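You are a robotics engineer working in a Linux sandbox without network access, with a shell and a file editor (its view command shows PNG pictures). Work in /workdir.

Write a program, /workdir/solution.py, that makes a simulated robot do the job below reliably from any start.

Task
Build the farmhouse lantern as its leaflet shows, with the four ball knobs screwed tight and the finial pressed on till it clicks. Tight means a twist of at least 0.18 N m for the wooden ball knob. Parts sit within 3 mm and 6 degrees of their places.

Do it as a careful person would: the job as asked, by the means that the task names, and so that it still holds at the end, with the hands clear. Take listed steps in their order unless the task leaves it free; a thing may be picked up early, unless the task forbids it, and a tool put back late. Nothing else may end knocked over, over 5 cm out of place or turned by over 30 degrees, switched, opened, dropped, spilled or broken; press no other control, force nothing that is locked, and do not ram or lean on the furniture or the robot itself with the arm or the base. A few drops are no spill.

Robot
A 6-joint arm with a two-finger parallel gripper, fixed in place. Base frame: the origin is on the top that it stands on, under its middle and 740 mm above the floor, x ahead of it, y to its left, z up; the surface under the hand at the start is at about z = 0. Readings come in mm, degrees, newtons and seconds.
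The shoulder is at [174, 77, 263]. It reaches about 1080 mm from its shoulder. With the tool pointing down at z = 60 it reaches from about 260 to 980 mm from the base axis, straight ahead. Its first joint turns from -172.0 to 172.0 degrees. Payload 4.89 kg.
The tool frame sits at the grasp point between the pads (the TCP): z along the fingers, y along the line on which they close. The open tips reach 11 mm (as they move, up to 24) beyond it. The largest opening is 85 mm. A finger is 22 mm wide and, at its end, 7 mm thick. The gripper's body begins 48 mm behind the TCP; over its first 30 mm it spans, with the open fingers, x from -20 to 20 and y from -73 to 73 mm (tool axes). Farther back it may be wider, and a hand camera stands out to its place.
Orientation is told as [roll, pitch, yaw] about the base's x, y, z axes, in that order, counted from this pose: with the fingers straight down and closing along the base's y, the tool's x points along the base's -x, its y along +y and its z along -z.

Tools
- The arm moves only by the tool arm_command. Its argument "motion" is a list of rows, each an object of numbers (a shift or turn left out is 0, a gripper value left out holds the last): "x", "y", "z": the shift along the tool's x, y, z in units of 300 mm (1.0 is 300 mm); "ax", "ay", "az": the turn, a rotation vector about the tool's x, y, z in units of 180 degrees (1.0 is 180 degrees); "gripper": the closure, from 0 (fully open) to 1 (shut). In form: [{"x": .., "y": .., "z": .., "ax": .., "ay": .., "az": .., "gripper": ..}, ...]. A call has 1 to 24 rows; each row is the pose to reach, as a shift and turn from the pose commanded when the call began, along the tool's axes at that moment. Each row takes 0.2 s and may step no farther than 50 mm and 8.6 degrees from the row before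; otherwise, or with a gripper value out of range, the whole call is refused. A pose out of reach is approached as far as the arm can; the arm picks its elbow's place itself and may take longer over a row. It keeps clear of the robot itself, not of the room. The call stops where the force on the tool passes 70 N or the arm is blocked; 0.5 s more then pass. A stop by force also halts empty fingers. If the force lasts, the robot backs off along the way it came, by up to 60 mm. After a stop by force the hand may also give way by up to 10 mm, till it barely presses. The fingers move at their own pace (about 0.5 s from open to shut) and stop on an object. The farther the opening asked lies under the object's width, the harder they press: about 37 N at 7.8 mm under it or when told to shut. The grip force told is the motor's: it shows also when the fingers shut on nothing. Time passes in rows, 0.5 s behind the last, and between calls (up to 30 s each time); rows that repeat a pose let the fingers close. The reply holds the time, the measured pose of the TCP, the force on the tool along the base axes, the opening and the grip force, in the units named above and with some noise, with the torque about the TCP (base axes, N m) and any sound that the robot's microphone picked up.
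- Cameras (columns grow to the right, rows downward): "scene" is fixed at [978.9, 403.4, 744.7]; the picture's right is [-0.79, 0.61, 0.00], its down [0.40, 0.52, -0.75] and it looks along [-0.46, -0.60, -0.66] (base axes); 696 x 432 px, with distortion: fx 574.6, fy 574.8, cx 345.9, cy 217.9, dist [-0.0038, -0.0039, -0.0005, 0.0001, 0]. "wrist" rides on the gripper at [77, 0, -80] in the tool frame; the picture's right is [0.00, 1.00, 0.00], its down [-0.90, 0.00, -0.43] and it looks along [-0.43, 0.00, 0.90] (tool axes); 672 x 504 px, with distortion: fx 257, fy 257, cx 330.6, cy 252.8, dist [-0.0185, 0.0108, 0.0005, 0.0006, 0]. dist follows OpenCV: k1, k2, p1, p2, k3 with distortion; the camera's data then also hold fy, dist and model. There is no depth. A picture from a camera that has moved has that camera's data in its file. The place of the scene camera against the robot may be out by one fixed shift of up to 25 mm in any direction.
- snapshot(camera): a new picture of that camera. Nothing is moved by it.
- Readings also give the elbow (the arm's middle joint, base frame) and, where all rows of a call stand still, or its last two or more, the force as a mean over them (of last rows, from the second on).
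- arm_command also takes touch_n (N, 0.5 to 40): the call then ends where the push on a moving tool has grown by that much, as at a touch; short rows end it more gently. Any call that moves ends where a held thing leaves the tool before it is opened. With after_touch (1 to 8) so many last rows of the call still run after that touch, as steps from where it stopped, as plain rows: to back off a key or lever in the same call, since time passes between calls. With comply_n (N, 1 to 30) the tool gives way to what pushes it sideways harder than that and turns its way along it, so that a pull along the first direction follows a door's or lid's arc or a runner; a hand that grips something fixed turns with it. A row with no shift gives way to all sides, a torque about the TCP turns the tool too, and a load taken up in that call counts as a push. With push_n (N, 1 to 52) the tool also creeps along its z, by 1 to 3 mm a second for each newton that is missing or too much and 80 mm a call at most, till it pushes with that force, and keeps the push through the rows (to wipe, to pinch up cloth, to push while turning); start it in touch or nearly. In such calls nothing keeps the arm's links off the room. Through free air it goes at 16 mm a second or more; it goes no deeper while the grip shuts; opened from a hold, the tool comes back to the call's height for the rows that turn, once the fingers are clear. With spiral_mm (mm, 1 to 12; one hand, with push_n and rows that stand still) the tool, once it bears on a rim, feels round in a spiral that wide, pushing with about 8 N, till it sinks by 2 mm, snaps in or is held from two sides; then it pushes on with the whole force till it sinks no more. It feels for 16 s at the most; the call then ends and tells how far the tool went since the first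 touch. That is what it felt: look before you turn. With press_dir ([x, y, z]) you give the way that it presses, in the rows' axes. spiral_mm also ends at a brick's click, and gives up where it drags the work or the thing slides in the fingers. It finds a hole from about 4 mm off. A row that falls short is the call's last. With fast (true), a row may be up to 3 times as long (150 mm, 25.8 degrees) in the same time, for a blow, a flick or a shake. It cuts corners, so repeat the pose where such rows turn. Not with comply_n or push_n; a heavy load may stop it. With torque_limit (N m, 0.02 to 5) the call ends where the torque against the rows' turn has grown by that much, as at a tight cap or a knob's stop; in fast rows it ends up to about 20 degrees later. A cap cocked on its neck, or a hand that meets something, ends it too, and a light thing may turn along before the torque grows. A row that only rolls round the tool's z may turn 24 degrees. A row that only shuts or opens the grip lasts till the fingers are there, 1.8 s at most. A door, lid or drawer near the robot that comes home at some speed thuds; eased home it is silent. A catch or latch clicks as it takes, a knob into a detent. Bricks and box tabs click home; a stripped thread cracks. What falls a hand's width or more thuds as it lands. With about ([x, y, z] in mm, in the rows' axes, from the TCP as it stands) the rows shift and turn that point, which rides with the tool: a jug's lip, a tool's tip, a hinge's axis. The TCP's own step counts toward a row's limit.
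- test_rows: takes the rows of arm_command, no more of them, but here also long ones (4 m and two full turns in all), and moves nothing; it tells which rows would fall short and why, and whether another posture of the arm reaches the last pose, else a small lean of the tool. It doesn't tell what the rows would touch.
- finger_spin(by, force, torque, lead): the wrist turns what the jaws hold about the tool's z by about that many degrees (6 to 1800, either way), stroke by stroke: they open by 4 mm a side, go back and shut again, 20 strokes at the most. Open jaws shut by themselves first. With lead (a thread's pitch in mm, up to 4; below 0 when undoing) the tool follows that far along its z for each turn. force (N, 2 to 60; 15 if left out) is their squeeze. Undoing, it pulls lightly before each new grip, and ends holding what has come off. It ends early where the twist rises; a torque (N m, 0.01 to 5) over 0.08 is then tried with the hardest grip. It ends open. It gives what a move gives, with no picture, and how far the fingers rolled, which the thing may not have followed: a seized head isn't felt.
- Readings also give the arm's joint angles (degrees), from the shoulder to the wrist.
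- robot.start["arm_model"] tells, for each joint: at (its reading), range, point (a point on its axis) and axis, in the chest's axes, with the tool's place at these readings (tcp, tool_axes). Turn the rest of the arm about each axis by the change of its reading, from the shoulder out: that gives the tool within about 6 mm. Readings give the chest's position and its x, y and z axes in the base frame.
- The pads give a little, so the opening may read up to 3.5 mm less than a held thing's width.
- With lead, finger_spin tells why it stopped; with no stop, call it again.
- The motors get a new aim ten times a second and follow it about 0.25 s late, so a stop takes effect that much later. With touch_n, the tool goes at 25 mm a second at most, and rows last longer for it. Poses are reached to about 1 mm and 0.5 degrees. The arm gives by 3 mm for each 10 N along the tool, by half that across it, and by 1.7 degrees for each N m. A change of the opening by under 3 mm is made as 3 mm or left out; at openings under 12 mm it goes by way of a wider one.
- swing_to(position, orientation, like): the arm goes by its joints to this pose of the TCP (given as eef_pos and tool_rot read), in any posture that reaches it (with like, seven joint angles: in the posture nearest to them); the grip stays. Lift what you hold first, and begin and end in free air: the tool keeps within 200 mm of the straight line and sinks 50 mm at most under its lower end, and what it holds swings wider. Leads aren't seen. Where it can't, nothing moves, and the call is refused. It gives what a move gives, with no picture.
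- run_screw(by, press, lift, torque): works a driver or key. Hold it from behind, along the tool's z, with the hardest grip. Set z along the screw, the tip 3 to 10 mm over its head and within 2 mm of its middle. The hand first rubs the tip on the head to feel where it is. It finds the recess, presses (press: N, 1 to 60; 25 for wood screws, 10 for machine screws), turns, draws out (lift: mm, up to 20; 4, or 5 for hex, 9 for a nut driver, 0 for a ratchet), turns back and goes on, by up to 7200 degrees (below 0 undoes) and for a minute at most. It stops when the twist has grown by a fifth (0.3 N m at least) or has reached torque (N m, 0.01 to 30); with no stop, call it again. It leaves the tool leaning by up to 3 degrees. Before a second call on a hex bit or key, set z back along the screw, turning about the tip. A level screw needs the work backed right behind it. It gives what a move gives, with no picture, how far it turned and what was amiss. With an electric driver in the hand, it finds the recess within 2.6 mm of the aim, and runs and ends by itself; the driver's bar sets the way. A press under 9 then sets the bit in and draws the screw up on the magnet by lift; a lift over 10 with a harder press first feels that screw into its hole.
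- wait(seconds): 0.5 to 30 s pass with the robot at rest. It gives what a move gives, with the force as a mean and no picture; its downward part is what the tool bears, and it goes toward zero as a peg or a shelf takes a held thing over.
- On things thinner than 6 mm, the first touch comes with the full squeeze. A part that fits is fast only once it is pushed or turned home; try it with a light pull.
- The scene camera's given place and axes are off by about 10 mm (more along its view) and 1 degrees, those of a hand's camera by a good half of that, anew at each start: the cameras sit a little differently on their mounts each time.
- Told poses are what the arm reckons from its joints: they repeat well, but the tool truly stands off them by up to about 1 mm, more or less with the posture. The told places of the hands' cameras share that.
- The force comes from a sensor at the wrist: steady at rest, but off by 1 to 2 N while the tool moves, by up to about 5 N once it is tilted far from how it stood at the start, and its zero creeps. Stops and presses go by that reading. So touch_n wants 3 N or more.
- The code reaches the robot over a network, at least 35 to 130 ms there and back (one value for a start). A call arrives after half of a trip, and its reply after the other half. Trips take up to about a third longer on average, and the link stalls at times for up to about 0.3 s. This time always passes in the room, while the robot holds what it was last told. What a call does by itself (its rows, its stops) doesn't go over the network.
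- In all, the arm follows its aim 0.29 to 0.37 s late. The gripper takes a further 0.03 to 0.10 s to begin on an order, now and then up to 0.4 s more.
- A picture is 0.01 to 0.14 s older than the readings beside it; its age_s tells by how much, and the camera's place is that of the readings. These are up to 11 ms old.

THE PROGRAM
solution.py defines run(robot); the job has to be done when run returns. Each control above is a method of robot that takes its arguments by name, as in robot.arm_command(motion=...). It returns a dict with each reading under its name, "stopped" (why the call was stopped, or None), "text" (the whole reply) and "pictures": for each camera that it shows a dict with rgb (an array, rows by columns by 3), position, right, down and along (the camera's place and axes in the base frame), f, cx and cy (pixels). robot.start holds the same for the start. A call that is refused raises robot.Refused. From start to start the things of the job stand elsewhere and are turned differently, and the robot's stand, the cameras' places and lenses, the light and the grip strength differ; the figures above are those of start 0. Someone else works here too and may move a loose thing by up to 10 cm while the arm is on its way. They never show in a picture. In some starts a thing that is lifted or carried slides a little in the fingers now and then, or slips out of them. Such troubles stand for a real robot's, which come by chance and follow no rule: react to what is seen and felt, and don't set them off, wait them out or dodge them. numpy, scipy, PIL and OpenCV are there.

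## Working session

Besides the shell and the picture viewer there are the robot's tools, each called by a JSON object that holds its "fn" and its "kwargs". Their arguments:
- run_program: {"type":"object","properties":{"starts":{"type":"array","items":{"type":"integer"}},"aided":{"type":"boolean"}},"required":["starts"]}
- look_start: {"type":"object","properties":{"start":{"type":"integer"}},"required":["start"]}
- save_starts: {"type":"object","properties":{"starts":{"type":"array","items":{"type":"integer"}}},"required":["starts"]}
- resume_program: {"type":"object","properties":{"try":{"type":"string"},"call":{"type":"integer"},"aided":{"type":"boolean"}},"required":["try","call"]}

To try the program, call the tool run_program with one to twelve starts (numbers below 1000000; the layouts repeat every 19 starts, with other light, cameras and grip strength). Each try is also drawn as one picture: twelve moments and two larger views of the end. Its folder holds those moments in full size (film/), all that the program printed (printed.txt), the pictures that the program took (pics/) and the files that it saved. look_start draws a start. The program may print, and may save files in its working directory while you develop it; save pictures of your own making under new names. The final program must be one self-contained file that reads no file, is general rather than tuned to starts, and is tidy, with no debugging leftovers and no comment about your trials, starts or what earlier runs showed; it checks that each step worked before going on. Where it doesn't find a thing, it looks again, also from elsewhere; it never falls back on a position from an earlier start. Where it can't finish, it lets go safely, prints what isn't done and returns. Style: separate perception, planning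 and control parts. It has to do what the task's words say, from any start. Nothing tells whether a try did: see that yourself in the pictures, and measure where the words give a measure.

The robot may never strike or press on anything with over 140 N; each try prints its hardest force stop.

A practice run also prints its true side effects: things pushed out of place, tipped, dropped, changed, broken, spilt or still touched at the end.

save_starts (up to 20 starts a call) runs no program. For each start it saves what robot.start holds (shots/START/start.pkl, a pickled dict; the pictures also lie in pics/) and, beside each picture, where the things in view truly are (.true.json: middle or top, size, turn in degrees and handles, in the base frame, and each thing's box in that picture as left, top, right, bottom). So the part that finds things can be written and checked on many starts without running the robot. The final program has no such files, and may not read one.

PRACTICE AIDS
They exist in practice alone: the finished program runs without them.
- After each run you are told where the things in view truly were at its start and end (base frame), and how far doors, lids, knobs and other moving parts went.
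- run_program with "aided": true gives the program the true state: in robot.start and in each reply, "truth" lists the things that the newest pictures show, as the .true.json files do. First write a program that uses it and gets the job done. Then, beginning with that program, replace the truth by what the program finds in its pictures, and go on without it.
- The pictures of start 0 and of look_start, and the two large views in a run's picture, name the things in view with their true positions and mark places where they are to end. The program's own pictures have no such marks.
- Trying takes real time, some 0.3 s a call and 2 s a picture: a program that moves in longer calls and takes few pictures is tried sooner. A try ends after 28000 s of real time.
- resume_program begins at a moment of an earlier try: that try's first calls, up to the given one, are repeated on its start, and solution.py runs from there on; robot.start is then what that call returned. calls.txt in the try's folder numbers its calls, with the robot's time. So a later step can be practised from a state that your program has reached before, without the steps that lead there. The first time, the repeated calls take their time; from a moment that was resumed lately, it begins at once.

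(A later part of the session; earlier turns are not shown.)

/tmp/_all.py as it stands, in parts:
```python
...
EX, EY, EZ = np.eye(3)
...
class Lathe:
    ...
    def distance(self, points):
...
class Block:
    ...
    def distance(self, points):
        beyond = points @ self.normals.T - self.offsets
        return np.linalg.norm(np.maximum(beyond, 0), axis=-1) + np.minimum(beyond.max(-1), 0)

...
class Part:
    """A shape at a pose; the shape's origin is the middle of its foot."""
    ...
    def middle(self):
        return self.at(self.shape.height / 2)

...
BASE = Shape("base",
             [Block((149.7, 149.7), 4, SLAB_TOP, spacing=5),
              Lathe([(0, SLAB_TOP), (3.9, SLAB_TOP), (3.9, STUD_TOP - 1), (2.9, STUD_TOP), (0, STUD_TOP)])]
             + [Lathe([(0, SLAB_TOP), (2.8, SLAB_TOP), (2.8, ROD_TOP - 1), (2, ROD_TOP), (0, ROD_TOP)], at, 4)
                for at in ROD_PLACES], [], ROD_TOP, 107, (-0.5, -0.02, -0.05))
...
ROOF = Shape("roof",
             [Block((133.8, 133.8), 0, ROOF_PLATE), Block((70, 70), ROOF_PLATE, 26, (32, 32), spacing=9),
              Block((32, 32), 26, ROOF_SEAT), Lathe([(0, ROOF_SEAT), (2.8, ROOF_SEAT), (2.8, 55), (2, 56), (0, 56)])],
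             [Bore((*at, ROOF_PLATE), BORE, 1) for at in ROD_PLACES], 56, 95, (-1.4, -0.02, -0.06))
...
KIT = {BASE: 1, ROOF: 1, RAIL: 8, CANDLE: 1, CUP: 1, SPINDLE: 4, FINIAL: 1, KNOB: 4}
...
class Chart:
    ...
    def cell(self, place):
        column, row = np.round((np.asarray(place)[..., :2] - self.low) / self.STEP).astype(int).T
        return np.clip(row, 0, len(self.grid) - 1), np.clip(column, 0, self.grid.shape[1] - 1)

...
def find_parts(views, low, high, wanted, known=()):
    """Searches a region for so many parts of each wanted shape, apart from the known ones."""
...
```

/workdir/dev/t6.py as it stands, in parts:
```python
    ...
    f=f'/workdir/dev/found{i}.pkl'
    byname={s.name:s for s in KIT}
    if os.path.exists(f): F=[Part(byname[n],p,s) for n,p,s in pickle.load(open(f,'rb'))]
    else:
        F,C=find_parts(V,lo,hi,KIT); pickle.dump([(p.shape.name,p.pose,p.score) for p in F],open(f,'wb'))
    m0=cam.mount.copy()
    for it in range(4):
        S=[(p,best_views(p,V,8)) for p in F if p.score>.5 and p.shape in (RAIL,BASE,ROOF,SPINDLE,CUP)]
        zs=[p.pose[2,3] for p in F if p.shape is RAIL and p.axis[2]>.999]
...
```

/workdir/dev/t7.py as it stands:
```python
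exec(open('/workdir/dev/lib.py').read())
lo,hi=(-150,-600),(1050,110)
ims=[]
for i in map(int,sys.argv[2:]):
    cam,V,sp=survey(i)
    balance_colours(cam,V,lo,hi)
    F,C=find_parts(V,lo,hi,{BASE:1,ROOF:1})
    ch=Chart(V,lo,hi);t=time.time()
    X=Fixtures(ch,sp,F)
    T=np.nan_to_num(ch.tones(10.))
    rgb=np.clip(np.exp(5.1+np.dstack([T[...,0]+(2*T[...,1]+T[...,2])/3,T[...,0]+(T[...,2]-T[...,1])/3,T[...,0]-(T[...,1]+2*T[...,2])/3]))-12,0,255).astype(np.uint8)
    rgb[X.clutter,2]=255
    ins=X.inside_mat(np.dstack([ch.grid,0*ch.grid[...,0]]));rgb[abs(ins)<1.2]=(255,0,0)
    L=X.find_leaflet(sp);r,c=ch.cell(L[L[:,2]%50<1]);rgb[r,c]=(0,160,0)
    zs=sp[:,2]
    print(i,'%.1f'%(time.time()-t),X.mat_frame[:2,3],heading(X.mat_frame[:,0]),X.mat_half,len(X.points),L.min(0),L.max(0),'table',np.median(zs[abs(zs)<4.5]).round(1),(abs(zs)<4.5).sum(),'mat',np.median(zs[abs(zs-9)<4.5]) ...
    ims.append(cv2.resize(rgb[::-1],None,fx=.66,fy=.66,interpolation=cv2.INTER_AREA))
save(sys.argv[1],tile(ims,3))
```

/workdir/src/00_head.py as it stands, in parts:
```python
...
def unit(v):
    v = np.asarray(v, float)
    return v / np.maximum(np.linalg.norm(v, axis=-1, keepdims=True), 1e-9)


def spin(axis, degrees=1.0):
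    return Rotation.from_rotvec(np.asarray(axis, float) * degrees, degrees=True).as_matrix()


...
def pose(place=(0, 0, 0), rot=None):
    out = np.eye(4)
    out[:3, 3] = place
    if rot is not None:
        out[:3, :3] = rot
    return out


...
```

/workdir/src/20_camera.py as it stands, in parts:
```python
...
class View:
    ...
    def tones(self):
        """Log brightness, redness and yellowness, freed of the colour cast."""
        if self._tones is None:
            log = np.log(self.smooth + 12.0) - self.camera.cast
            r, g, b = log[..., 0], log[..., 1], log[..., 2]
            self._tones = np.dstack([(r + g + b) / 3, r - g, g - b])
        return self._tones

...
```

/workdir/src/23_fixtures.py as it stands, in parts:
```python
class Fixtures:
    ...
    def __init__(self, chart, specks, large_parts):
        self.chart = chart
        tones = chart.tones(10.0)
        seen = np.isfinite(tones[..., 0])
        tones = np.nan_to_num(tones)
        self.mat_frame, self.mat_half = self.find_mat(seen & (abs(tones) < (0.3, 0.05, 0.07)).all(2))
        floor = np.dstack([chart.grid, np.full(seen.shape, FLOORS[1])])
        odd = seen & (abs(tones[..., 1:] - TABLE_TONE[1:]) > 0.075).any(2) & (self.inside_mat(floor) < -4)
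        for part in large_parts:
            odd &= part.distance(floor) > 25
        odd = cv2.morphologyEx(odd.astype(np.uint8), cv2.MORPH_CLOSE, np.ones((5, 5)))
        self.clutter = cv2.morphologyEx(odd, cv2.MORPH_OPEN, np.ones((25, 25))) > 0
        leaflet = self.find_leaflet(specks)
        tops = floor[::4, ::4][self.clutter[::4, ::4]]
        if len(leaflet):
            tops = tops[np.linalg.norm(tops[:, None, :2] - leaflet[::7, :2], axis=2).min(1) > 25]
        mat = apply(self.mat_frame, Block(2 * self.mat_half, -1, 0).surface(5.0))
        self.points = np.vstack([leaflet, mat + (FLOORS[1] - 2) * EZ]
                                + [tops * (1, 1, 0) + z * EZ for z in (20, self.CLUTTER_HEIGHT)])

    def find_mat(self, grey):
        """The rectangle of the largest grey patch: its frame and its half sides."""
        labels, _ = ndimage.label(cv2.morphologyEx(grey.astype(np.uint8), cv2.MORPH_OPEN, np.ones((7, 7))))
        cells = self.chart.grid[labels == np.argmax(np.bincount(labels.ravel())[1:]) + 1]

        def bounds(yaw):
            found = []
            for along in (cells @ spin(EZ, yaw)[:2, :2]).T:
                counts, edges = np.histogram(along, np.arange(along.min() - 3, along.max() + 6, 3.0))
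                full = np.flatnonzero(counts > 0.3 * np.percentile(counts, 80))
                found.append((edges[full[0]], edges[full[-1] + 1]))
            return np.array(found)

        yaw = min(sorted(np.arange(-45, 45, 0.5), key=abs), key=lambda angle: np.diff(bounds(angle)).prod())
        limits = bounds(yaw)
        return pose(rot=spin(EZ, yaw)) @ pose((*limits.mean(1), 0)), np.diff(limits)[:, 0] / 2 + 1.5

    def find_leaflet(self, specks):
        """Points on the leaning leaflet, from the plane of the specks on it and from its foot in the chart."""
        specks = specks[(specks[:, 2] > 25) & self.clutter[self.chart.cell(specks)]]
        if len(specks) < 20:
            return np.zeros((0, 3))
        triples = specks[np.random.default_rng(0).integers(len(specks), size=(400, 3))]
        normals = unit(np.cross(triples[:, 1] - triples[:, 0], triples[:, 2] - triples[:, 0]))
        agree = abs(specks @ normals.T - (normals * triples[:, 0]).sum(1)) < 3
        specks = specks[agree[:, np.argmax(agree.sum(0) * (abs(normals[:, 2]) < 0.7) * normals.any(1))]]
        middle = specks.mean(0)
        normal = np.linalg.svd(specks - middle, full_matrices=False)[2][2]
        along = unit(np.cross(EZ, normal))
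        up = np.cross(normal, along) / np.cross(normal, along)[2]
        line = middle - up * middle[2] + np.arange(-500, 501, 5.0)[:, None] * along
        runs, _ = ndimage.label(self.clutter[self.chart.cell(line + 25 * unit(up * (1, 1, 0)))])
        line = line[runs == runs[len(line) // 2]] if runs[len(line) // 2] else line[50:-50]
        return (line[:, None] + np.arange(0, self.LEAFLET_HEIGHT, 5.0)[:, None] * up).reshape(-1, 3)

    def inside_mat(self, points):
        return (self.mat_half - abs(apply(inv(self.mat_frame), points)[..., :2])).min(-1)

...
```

View /workdir/v/b.png

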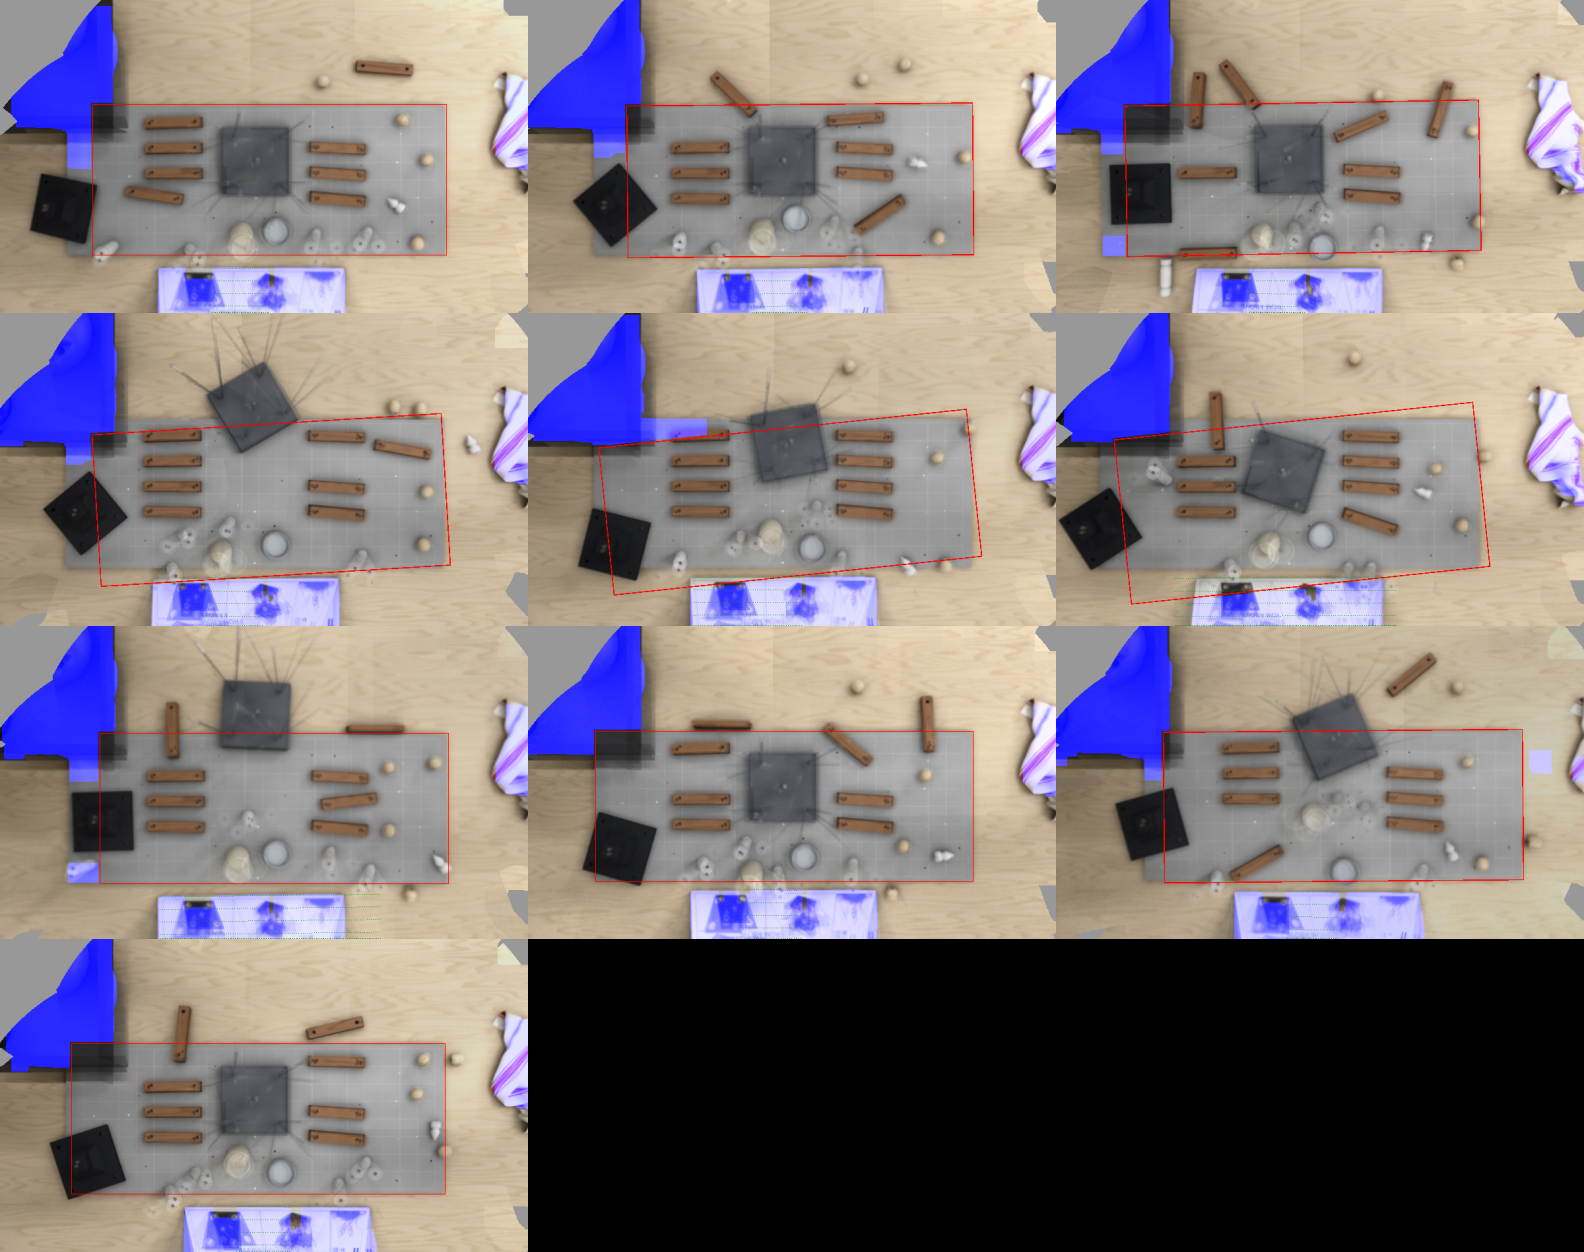

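```bash
cd /workdir; python - <<'E'
s=open('src/23_fixtures.py').read()
a=s.index("    def find_mat");b=s.index("    def find_leaflet")
s=s[:a]+'''    def find_mat(self, grey):
        """The rectangle of the largest grey patch: its frame and its half sides."""
        labels, _ = ndimage.label(cv2.morphologyEx(grey.astype(np.uint8), cv2.MORPH_OPEN, np.ones((7, 7))))
        cells = self.chart.grid[labels == np.argmax(np.bincount(labels.ravel())[1:]) + 1]
        bins = np.arange(-1500, 1500, 0.5)

        def profiles(yaw):
            return [ndimage.gaussian_filter1d(np.histogram(along, bins)[0].astype(float), 4)
                    for along in (cells @ spin(EZ, yaw)[:2, :2]).T]

        yaw = max(np.arange(-45, 45, 0.5), key=lambda angle: sum((np.diff(p) ** 2).sum() for p in profiles(angle)))
        limits = np.array([bins[np.flatnonzero(p > 0.12 * p.max())[[0, -1]]] for p in profiles(yaw)])
        return pose(rot=spin(EZ, yaw)) @ pose((*limits.mean(1), 0)), np.diff(limits)[:, 0] / 2

'''+s[b:]
s=s.replace("seen & (abs(tones) < (0.3, 0.05, 0.07)).all(2)","seen & (abs(tones + (0.3, 0, 0)) < (0.45, 0.05, 0.08)).all(2)")
s=s.replace('''        line = middle - up * middle[2] + np.arange(-500, 501, 5.0)[:, None] * along
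        runs, _ = ndimage.label(self.clutter[self.chart.cell(line + 25 * unit(up * (1, 1, 0)))])
        line = line[runs == runs[len(line) // 2]] if runs[len(line) // 2] else line[50:-50]
''','''        line = middle - up * middle[2] + np.arange(-350, 351, 5.0)[:, None] * along
        covered = self.clutter[self.chart.cell(line + 20 * unit(up * (1, 1, 0)))]
        covered[len(line) // 2] = True
        line = line[max(np.argmax(covered) - 1, 0):len(line) - np.argmax(covered[::-1]) + 1]
''')
s=s.replace("odd.astype(np.uint8), cv2.MORPH_CLOSE, np.ones((5, 5)))","odd.astype(np.uint8), cv2.MORPH_CLOSE, np.ones((7, 7)))")
s=s.replace("np.ones((25, 25))) > 0","np.ones((31, 31))) > 0")
open('src/23_fixtures.py','w').write(s)
s=open('dev/t7.py').read()
s=s.replace("    F,C=find_parts(V,lo,hi,{BASE:1,ROOF:1})\n","    F=found(i,V)\n    F=[p for p in F if p.shape in (BASE,ROOF)]\n")
open('dev/t7.py','w').write(s)
s=open('dev/lib.py').read()
s+='''
byname={s.name:s for s in KIT}
def found(i,V):
    f=f'/workdir/dev/found{i}.pkl'
    if os.path.exists(f): return [Part(byname[n],p,s) for n,p,s in pickle.load(open(f,'rb'))]
    F=find_parts(V,(-150,-600),(1050,110),KIT)[0]; pickle.dump([(p.shape.name,p.pose,p.score) for p in F],open(f,'wb')); return F
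'''
open('dev/lib.py','w').write(s)
E
export OMP_NUM_THREADS=1 OPENBLAS_NUM_THREADS=1; python dev/t7.py a 0 1 2 3 4 5 6 7 8 & python dev/t7.py b 9 10 11 12 13 14 15 16 17 18 >/tmp/b.txt; wait; cat /tmp/b.txt
```

```text
0 0.8 [ 459.   -237.75] 0.0 [430.   220.75] 40458 [ 207.29 -651.91    0.  ] [ 632.92 -474.8   305.  ] table 0.6 80 mat 9.0
1 1.1 [ 430.75 -299.75] 0.0 [430.25 171.75] 33890 [ 217.25 -666.02    0.  ] [ 647.71 -488.82  305.  ] table 0.6 196 mat 9.0
2 1.0 [ 431.5 -300.5] 0.0 [430.  172.5] 34064 [ 162.01 -667.56    0.  ] [ 599.95 -484.12  305.  ] table -0.1 202 mat 8.5
3 1.0 [ 429.75 -289.75] 0.0 [429.75 181.75] 34622 [ 219.04 -670.4     0.  ] [ 650.36 -491.67  305.  ] table -0.2 315 mat 8.7
4 1.0 [ 437.5  -291.25] 0.0 [430.5  171.75] 33760 [ 242.47 -673.48    0.  ] [ 675.73 -487.24  305.  ] table 0.3 223 mat 9.0
5 1.1 [ 430.25 -300.25] 0.0 [429.75 171.25] 33694 [ 180.65 -671.25    0.  ] [ 619.56 -485.52  305.  ] table -0.1 163 mat 9.2
6 1.0 [ 480.   -263.25] 0.0 [430.   207.25] 37896 [ 358.62 -671.13    0.  ] [ 790.77 -490.11  305.  ] table 0.0 603 mat 8.6
7 1.1 [ 431.25 -294.75] 0.0 [430.75 207.75] 39002 [ 219.05 -666.85    0.  ] [ 644.23 -491.15  305.  ] table -0.2 328 mat 8.3
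8 1.2 [ 430.5 -263.5] 0.0 [429.5 208. ] 38560 [ 245.09 -675.27    0.  ] [ 676.59 -484.03  305.  ] table -0.1 60 mat 9.5
9 0.8 [ 432. -300.] 0.0 [430.  171.5] 33378 [ 204.25 -673.74    0.  ] [ 634.73 -498.8   305.  ] table -0.3 257 mat 8.6
10 1.0 [ 429. -300.] 0.0 [430.5 171.5] 33650 [ 230.67 -677.02    0.  ] [ 662.26 -496.99  305.  ] table 0.5 190 mat 9.3
11 1.1 [ 381.74 -296.88] 1.0 [430.5 171.5] 34290 [ 160.72 -675.57    0.  ] [ 596.17 -499.3   305.  ] table 0.0 177 mat 8.4
12 1.0 [ 429.   -257.75] 0.0 [430.   214.75] 39534 [ 194.25 -669.25    0.  ] [ 624.66 -491.94  305.  ] table -0.0 679 mat 9.0
13 1.1 [ 429. -292.] 0.0 [430. 179.] 34568 [ 217.39 -665.76    0.  ] [ 642.8  -489.85  305.  ] table 0.2 167 mat 9.1
14 1.0 [ 381.25 -301.5 ] 0.0 [430.25 171.5 ] 33964 [ 163.94 -667.09    0.  ] [ 594.62 -491.74  305.  ] table -0.1 296 mat 8.5
15 1.0 [ 436.25 -248.75] 0.0 [430.25 228.25] 41290 [ 204.62 -680.1     0.  ] [ 636.59 -500.39  305.  ] table 0.4 121 mat 8.3
16 1.1 [ 430.5  -299.75] 0.0 [430.   171.25] 33802 [ 214.31 -665.85    0.  ] [ 644.43 -489.58  305.  ] table 0.4 47 mat 9.3
17 1.1 [ 480.5 -274. ] 0.0 [429.5 197. ] 36992 [ 248.97 -670.77    0.  ] [ 680.36 -492.28  305.  ] table 1.4 44 mat 9.8
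18 1.0 [ 429.75 -299.5 ] 0.0 [429.75 171.5 ] 33540 [ 262.66 -676.94    0.  ] [ 693.55 -497.47  305.  ] table -0.1 874 mat 8.9
```

View /workdir/v/a.png

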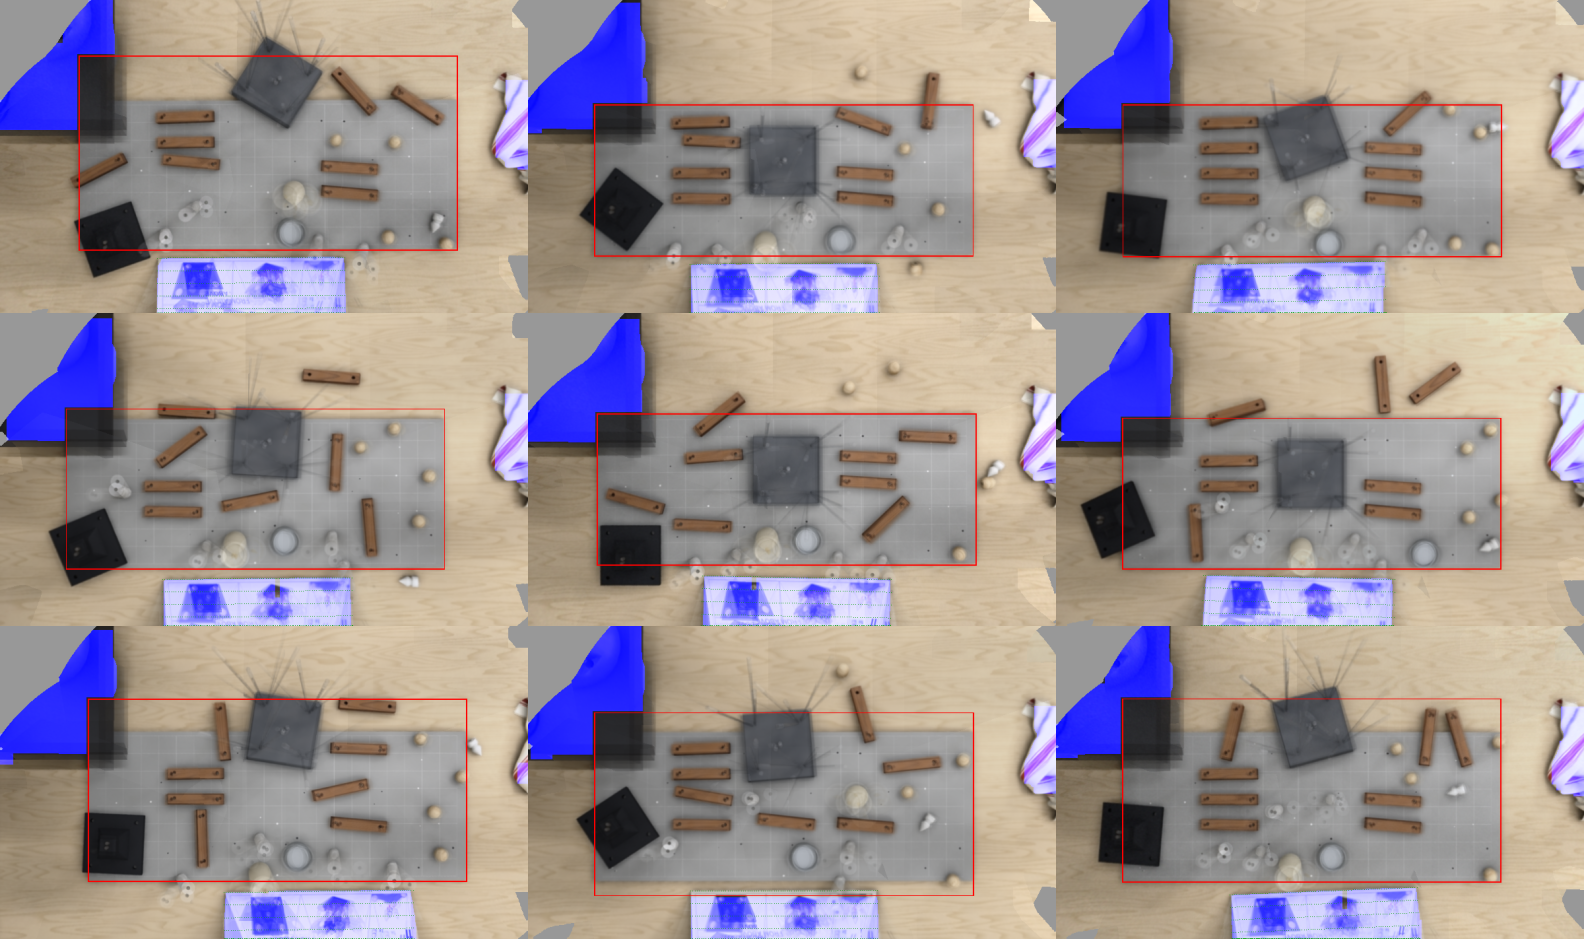

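```bash
cd /workdir; python - <<'E'
s=open('src/23_fixtures.py').read()
a=s.index("        self.mat_frame, self.mat_half =");b=s.index("        odd = cv2.morph")
s=s[:a]+'''        floor = np.dstack([chart.grid, np.full(seen.shape, FLOORS[1])])
        for part in large_parts:
            seen &= part.distance(floor) > 15
        self.mat_frame, self.mat_half = self.find_mat(seen & (abs(tones + (0.3, 0, 0)) < (0.45, 0.05, 0.08)).all(2))
        odd = seen & (abs(tones[..., 1:] - TABLE_TONE[1:]) > 0.075).any(2) & (self.inside_mat(floor) < -4)
'''+s[b:]
s=s.replace("cv2.MORPH_OPEN, np.ones((7, 7))))\n        cells = self.chart.grid[labels == np.argmax(np.bincount(labels.ravel())[1:]) + 1]",
"cv2.MORPH_OPEN, np.ones((11, 11))))\n        cells = self.chart.grid[(labels > 0) & (np.bincount(labels.ravel())[labels] > 8000)]")
s=s.replace("p > 0.12 * p.max()","p > 0.15 * p.max()")
s=s.replace("The rectangle of the largest grey patch","The rectangle of the large grey patches")
open('src/23_fixtures.py','w').write(s)
E
export OMP_NUM_THREADS=1 OPENBLAS_NUM_THREADS=1; python dev/t7.py a 0 1 2 3 4 5 6 7 8 | cut -c1-110 & python dev/t7.py b 9 10 11 12 13 14 15 16 17 18 >/tmp/b.txt; wait; cut -c1-110 /tmp/b.txt
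```

```text
0 1.0 [ 459.25 -287.  ] 0.0 [429.75 170.5 ] 33744 [ 207.29 -651.91    0.  ] [ 632.92 -474.8   305.  ] table 0.
1 1.0 [ 431.   -299.75] 0.0 [429.5  171.25] 33746 [ 217.25 -666.02    0.  ] [ 647.71 -488.82  305.  ] table 0.
2 0.9 [ 431.75 -301.25] 0.0 [429.25 171.25] 33568 [ 162.01 -667.56    0.  ] [ 599.95 -484.12  305.  ] table -0
3 0.9 [ 430. -300.] 0.0 [429.5 171. ] 33330 [ 219.04 -670.4     0.  ] [ 650.36 -491.67  305.  ] table -0.2 315
4 0.9 [ 438.25 -291.  ] 0.0 [429.75 171.5 ] 33616 [ 242.47 -673.48    0.  ] [ 675.73 -487.24  305.  ] table 0.
5 0.9 [ 431.   -300.25] 0.0 [429.   170.75] 33694 [ 180.65 -671.25    0.  ] [ 619.56 -485.52  305.  ] table -0
6 0.9 [ 480.5  -299.25] 0.0 [429.5  170.75] 33088 [ 358.62 -671.13    0.  ] [ 790.77 -490.11  305.  ] table 0.
7 1.0 [ 432.5 -300. ] 0.0 [429.5 171. ] 33906 [ 216.7  -667.09    0.  ] [ 646.75 -490.92  305.  ] table -0.2 3
8 1.0 [ 431.   -300.75] 0.0 [429.   170.25] 33808 [ 245.09 -675.27    0.  ] [ 676.59 -484.03  305.  ] table -0
9 1.0 [ 432.5  -299.75] 0.0 [429.   171.25] 33234 [ 204.25 -673.74    0.  ] [ 634.73 -498.8   305.  ] table -0
10 1.0 [ 430.  -300.5] 0.0 [429.  170.5] 33506 [ 230.67 -677.02    0.  ] [ 662.26 -496.99  305.  ] table 0.5 1
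11 0.9 [ 382.99 -296.86] 1.0 [429.25 171.  ] 34164 [ 160.72 -675.57    0.  ] [ 596.17 -499.3   305.  ] table 0
12 1.0 [ 430.5 -301. ] 0.0 [428.5 171. ] 33950 [ 194.25 -669.25    0.  ] [ 624.66 -491.94  305.  ] table -0.0 
13 0.8 [ 429.25 -299.75] 0.0 [429.75 170.75] 33442 [ 217.39 -665.76    0.  ] [ 642.8  -489.85  305.  ] table 0
14 0.9 [ 382.  -301.5] 0.0 [429. 171.] 33872 [ 163.94 -667.09    0.  ] [ 594.62 -491.74  305.  ] table -0.1 29
15 0.9 [ 436.75 -305.5 ] 0.0 [429.75 171.  ] 33790 [ 204.62 -680.1     0.  ] [ 636.59 -500.39  305.  ] table 0
16 0.9 [ 430.5  -299.75] 0.0 [429.5  171.25] 33658 [ 214.31 -665.85    0.  ] [ 644.43 -489.58  305.  ] table 0
17 1.0 [ 481.   -298.75] 0.0 [429.   171.75] 33672 [ 248.97 -670.77    0.  ] [ 680.36 -492.28  305.  ] table 1
18 0.9 [ 430.   -299.25] 0.0 [429.   171.25] 33540 [ 262.66 -676.94    0.  ] [ 693.55 -497.47  305.  ] table -
```

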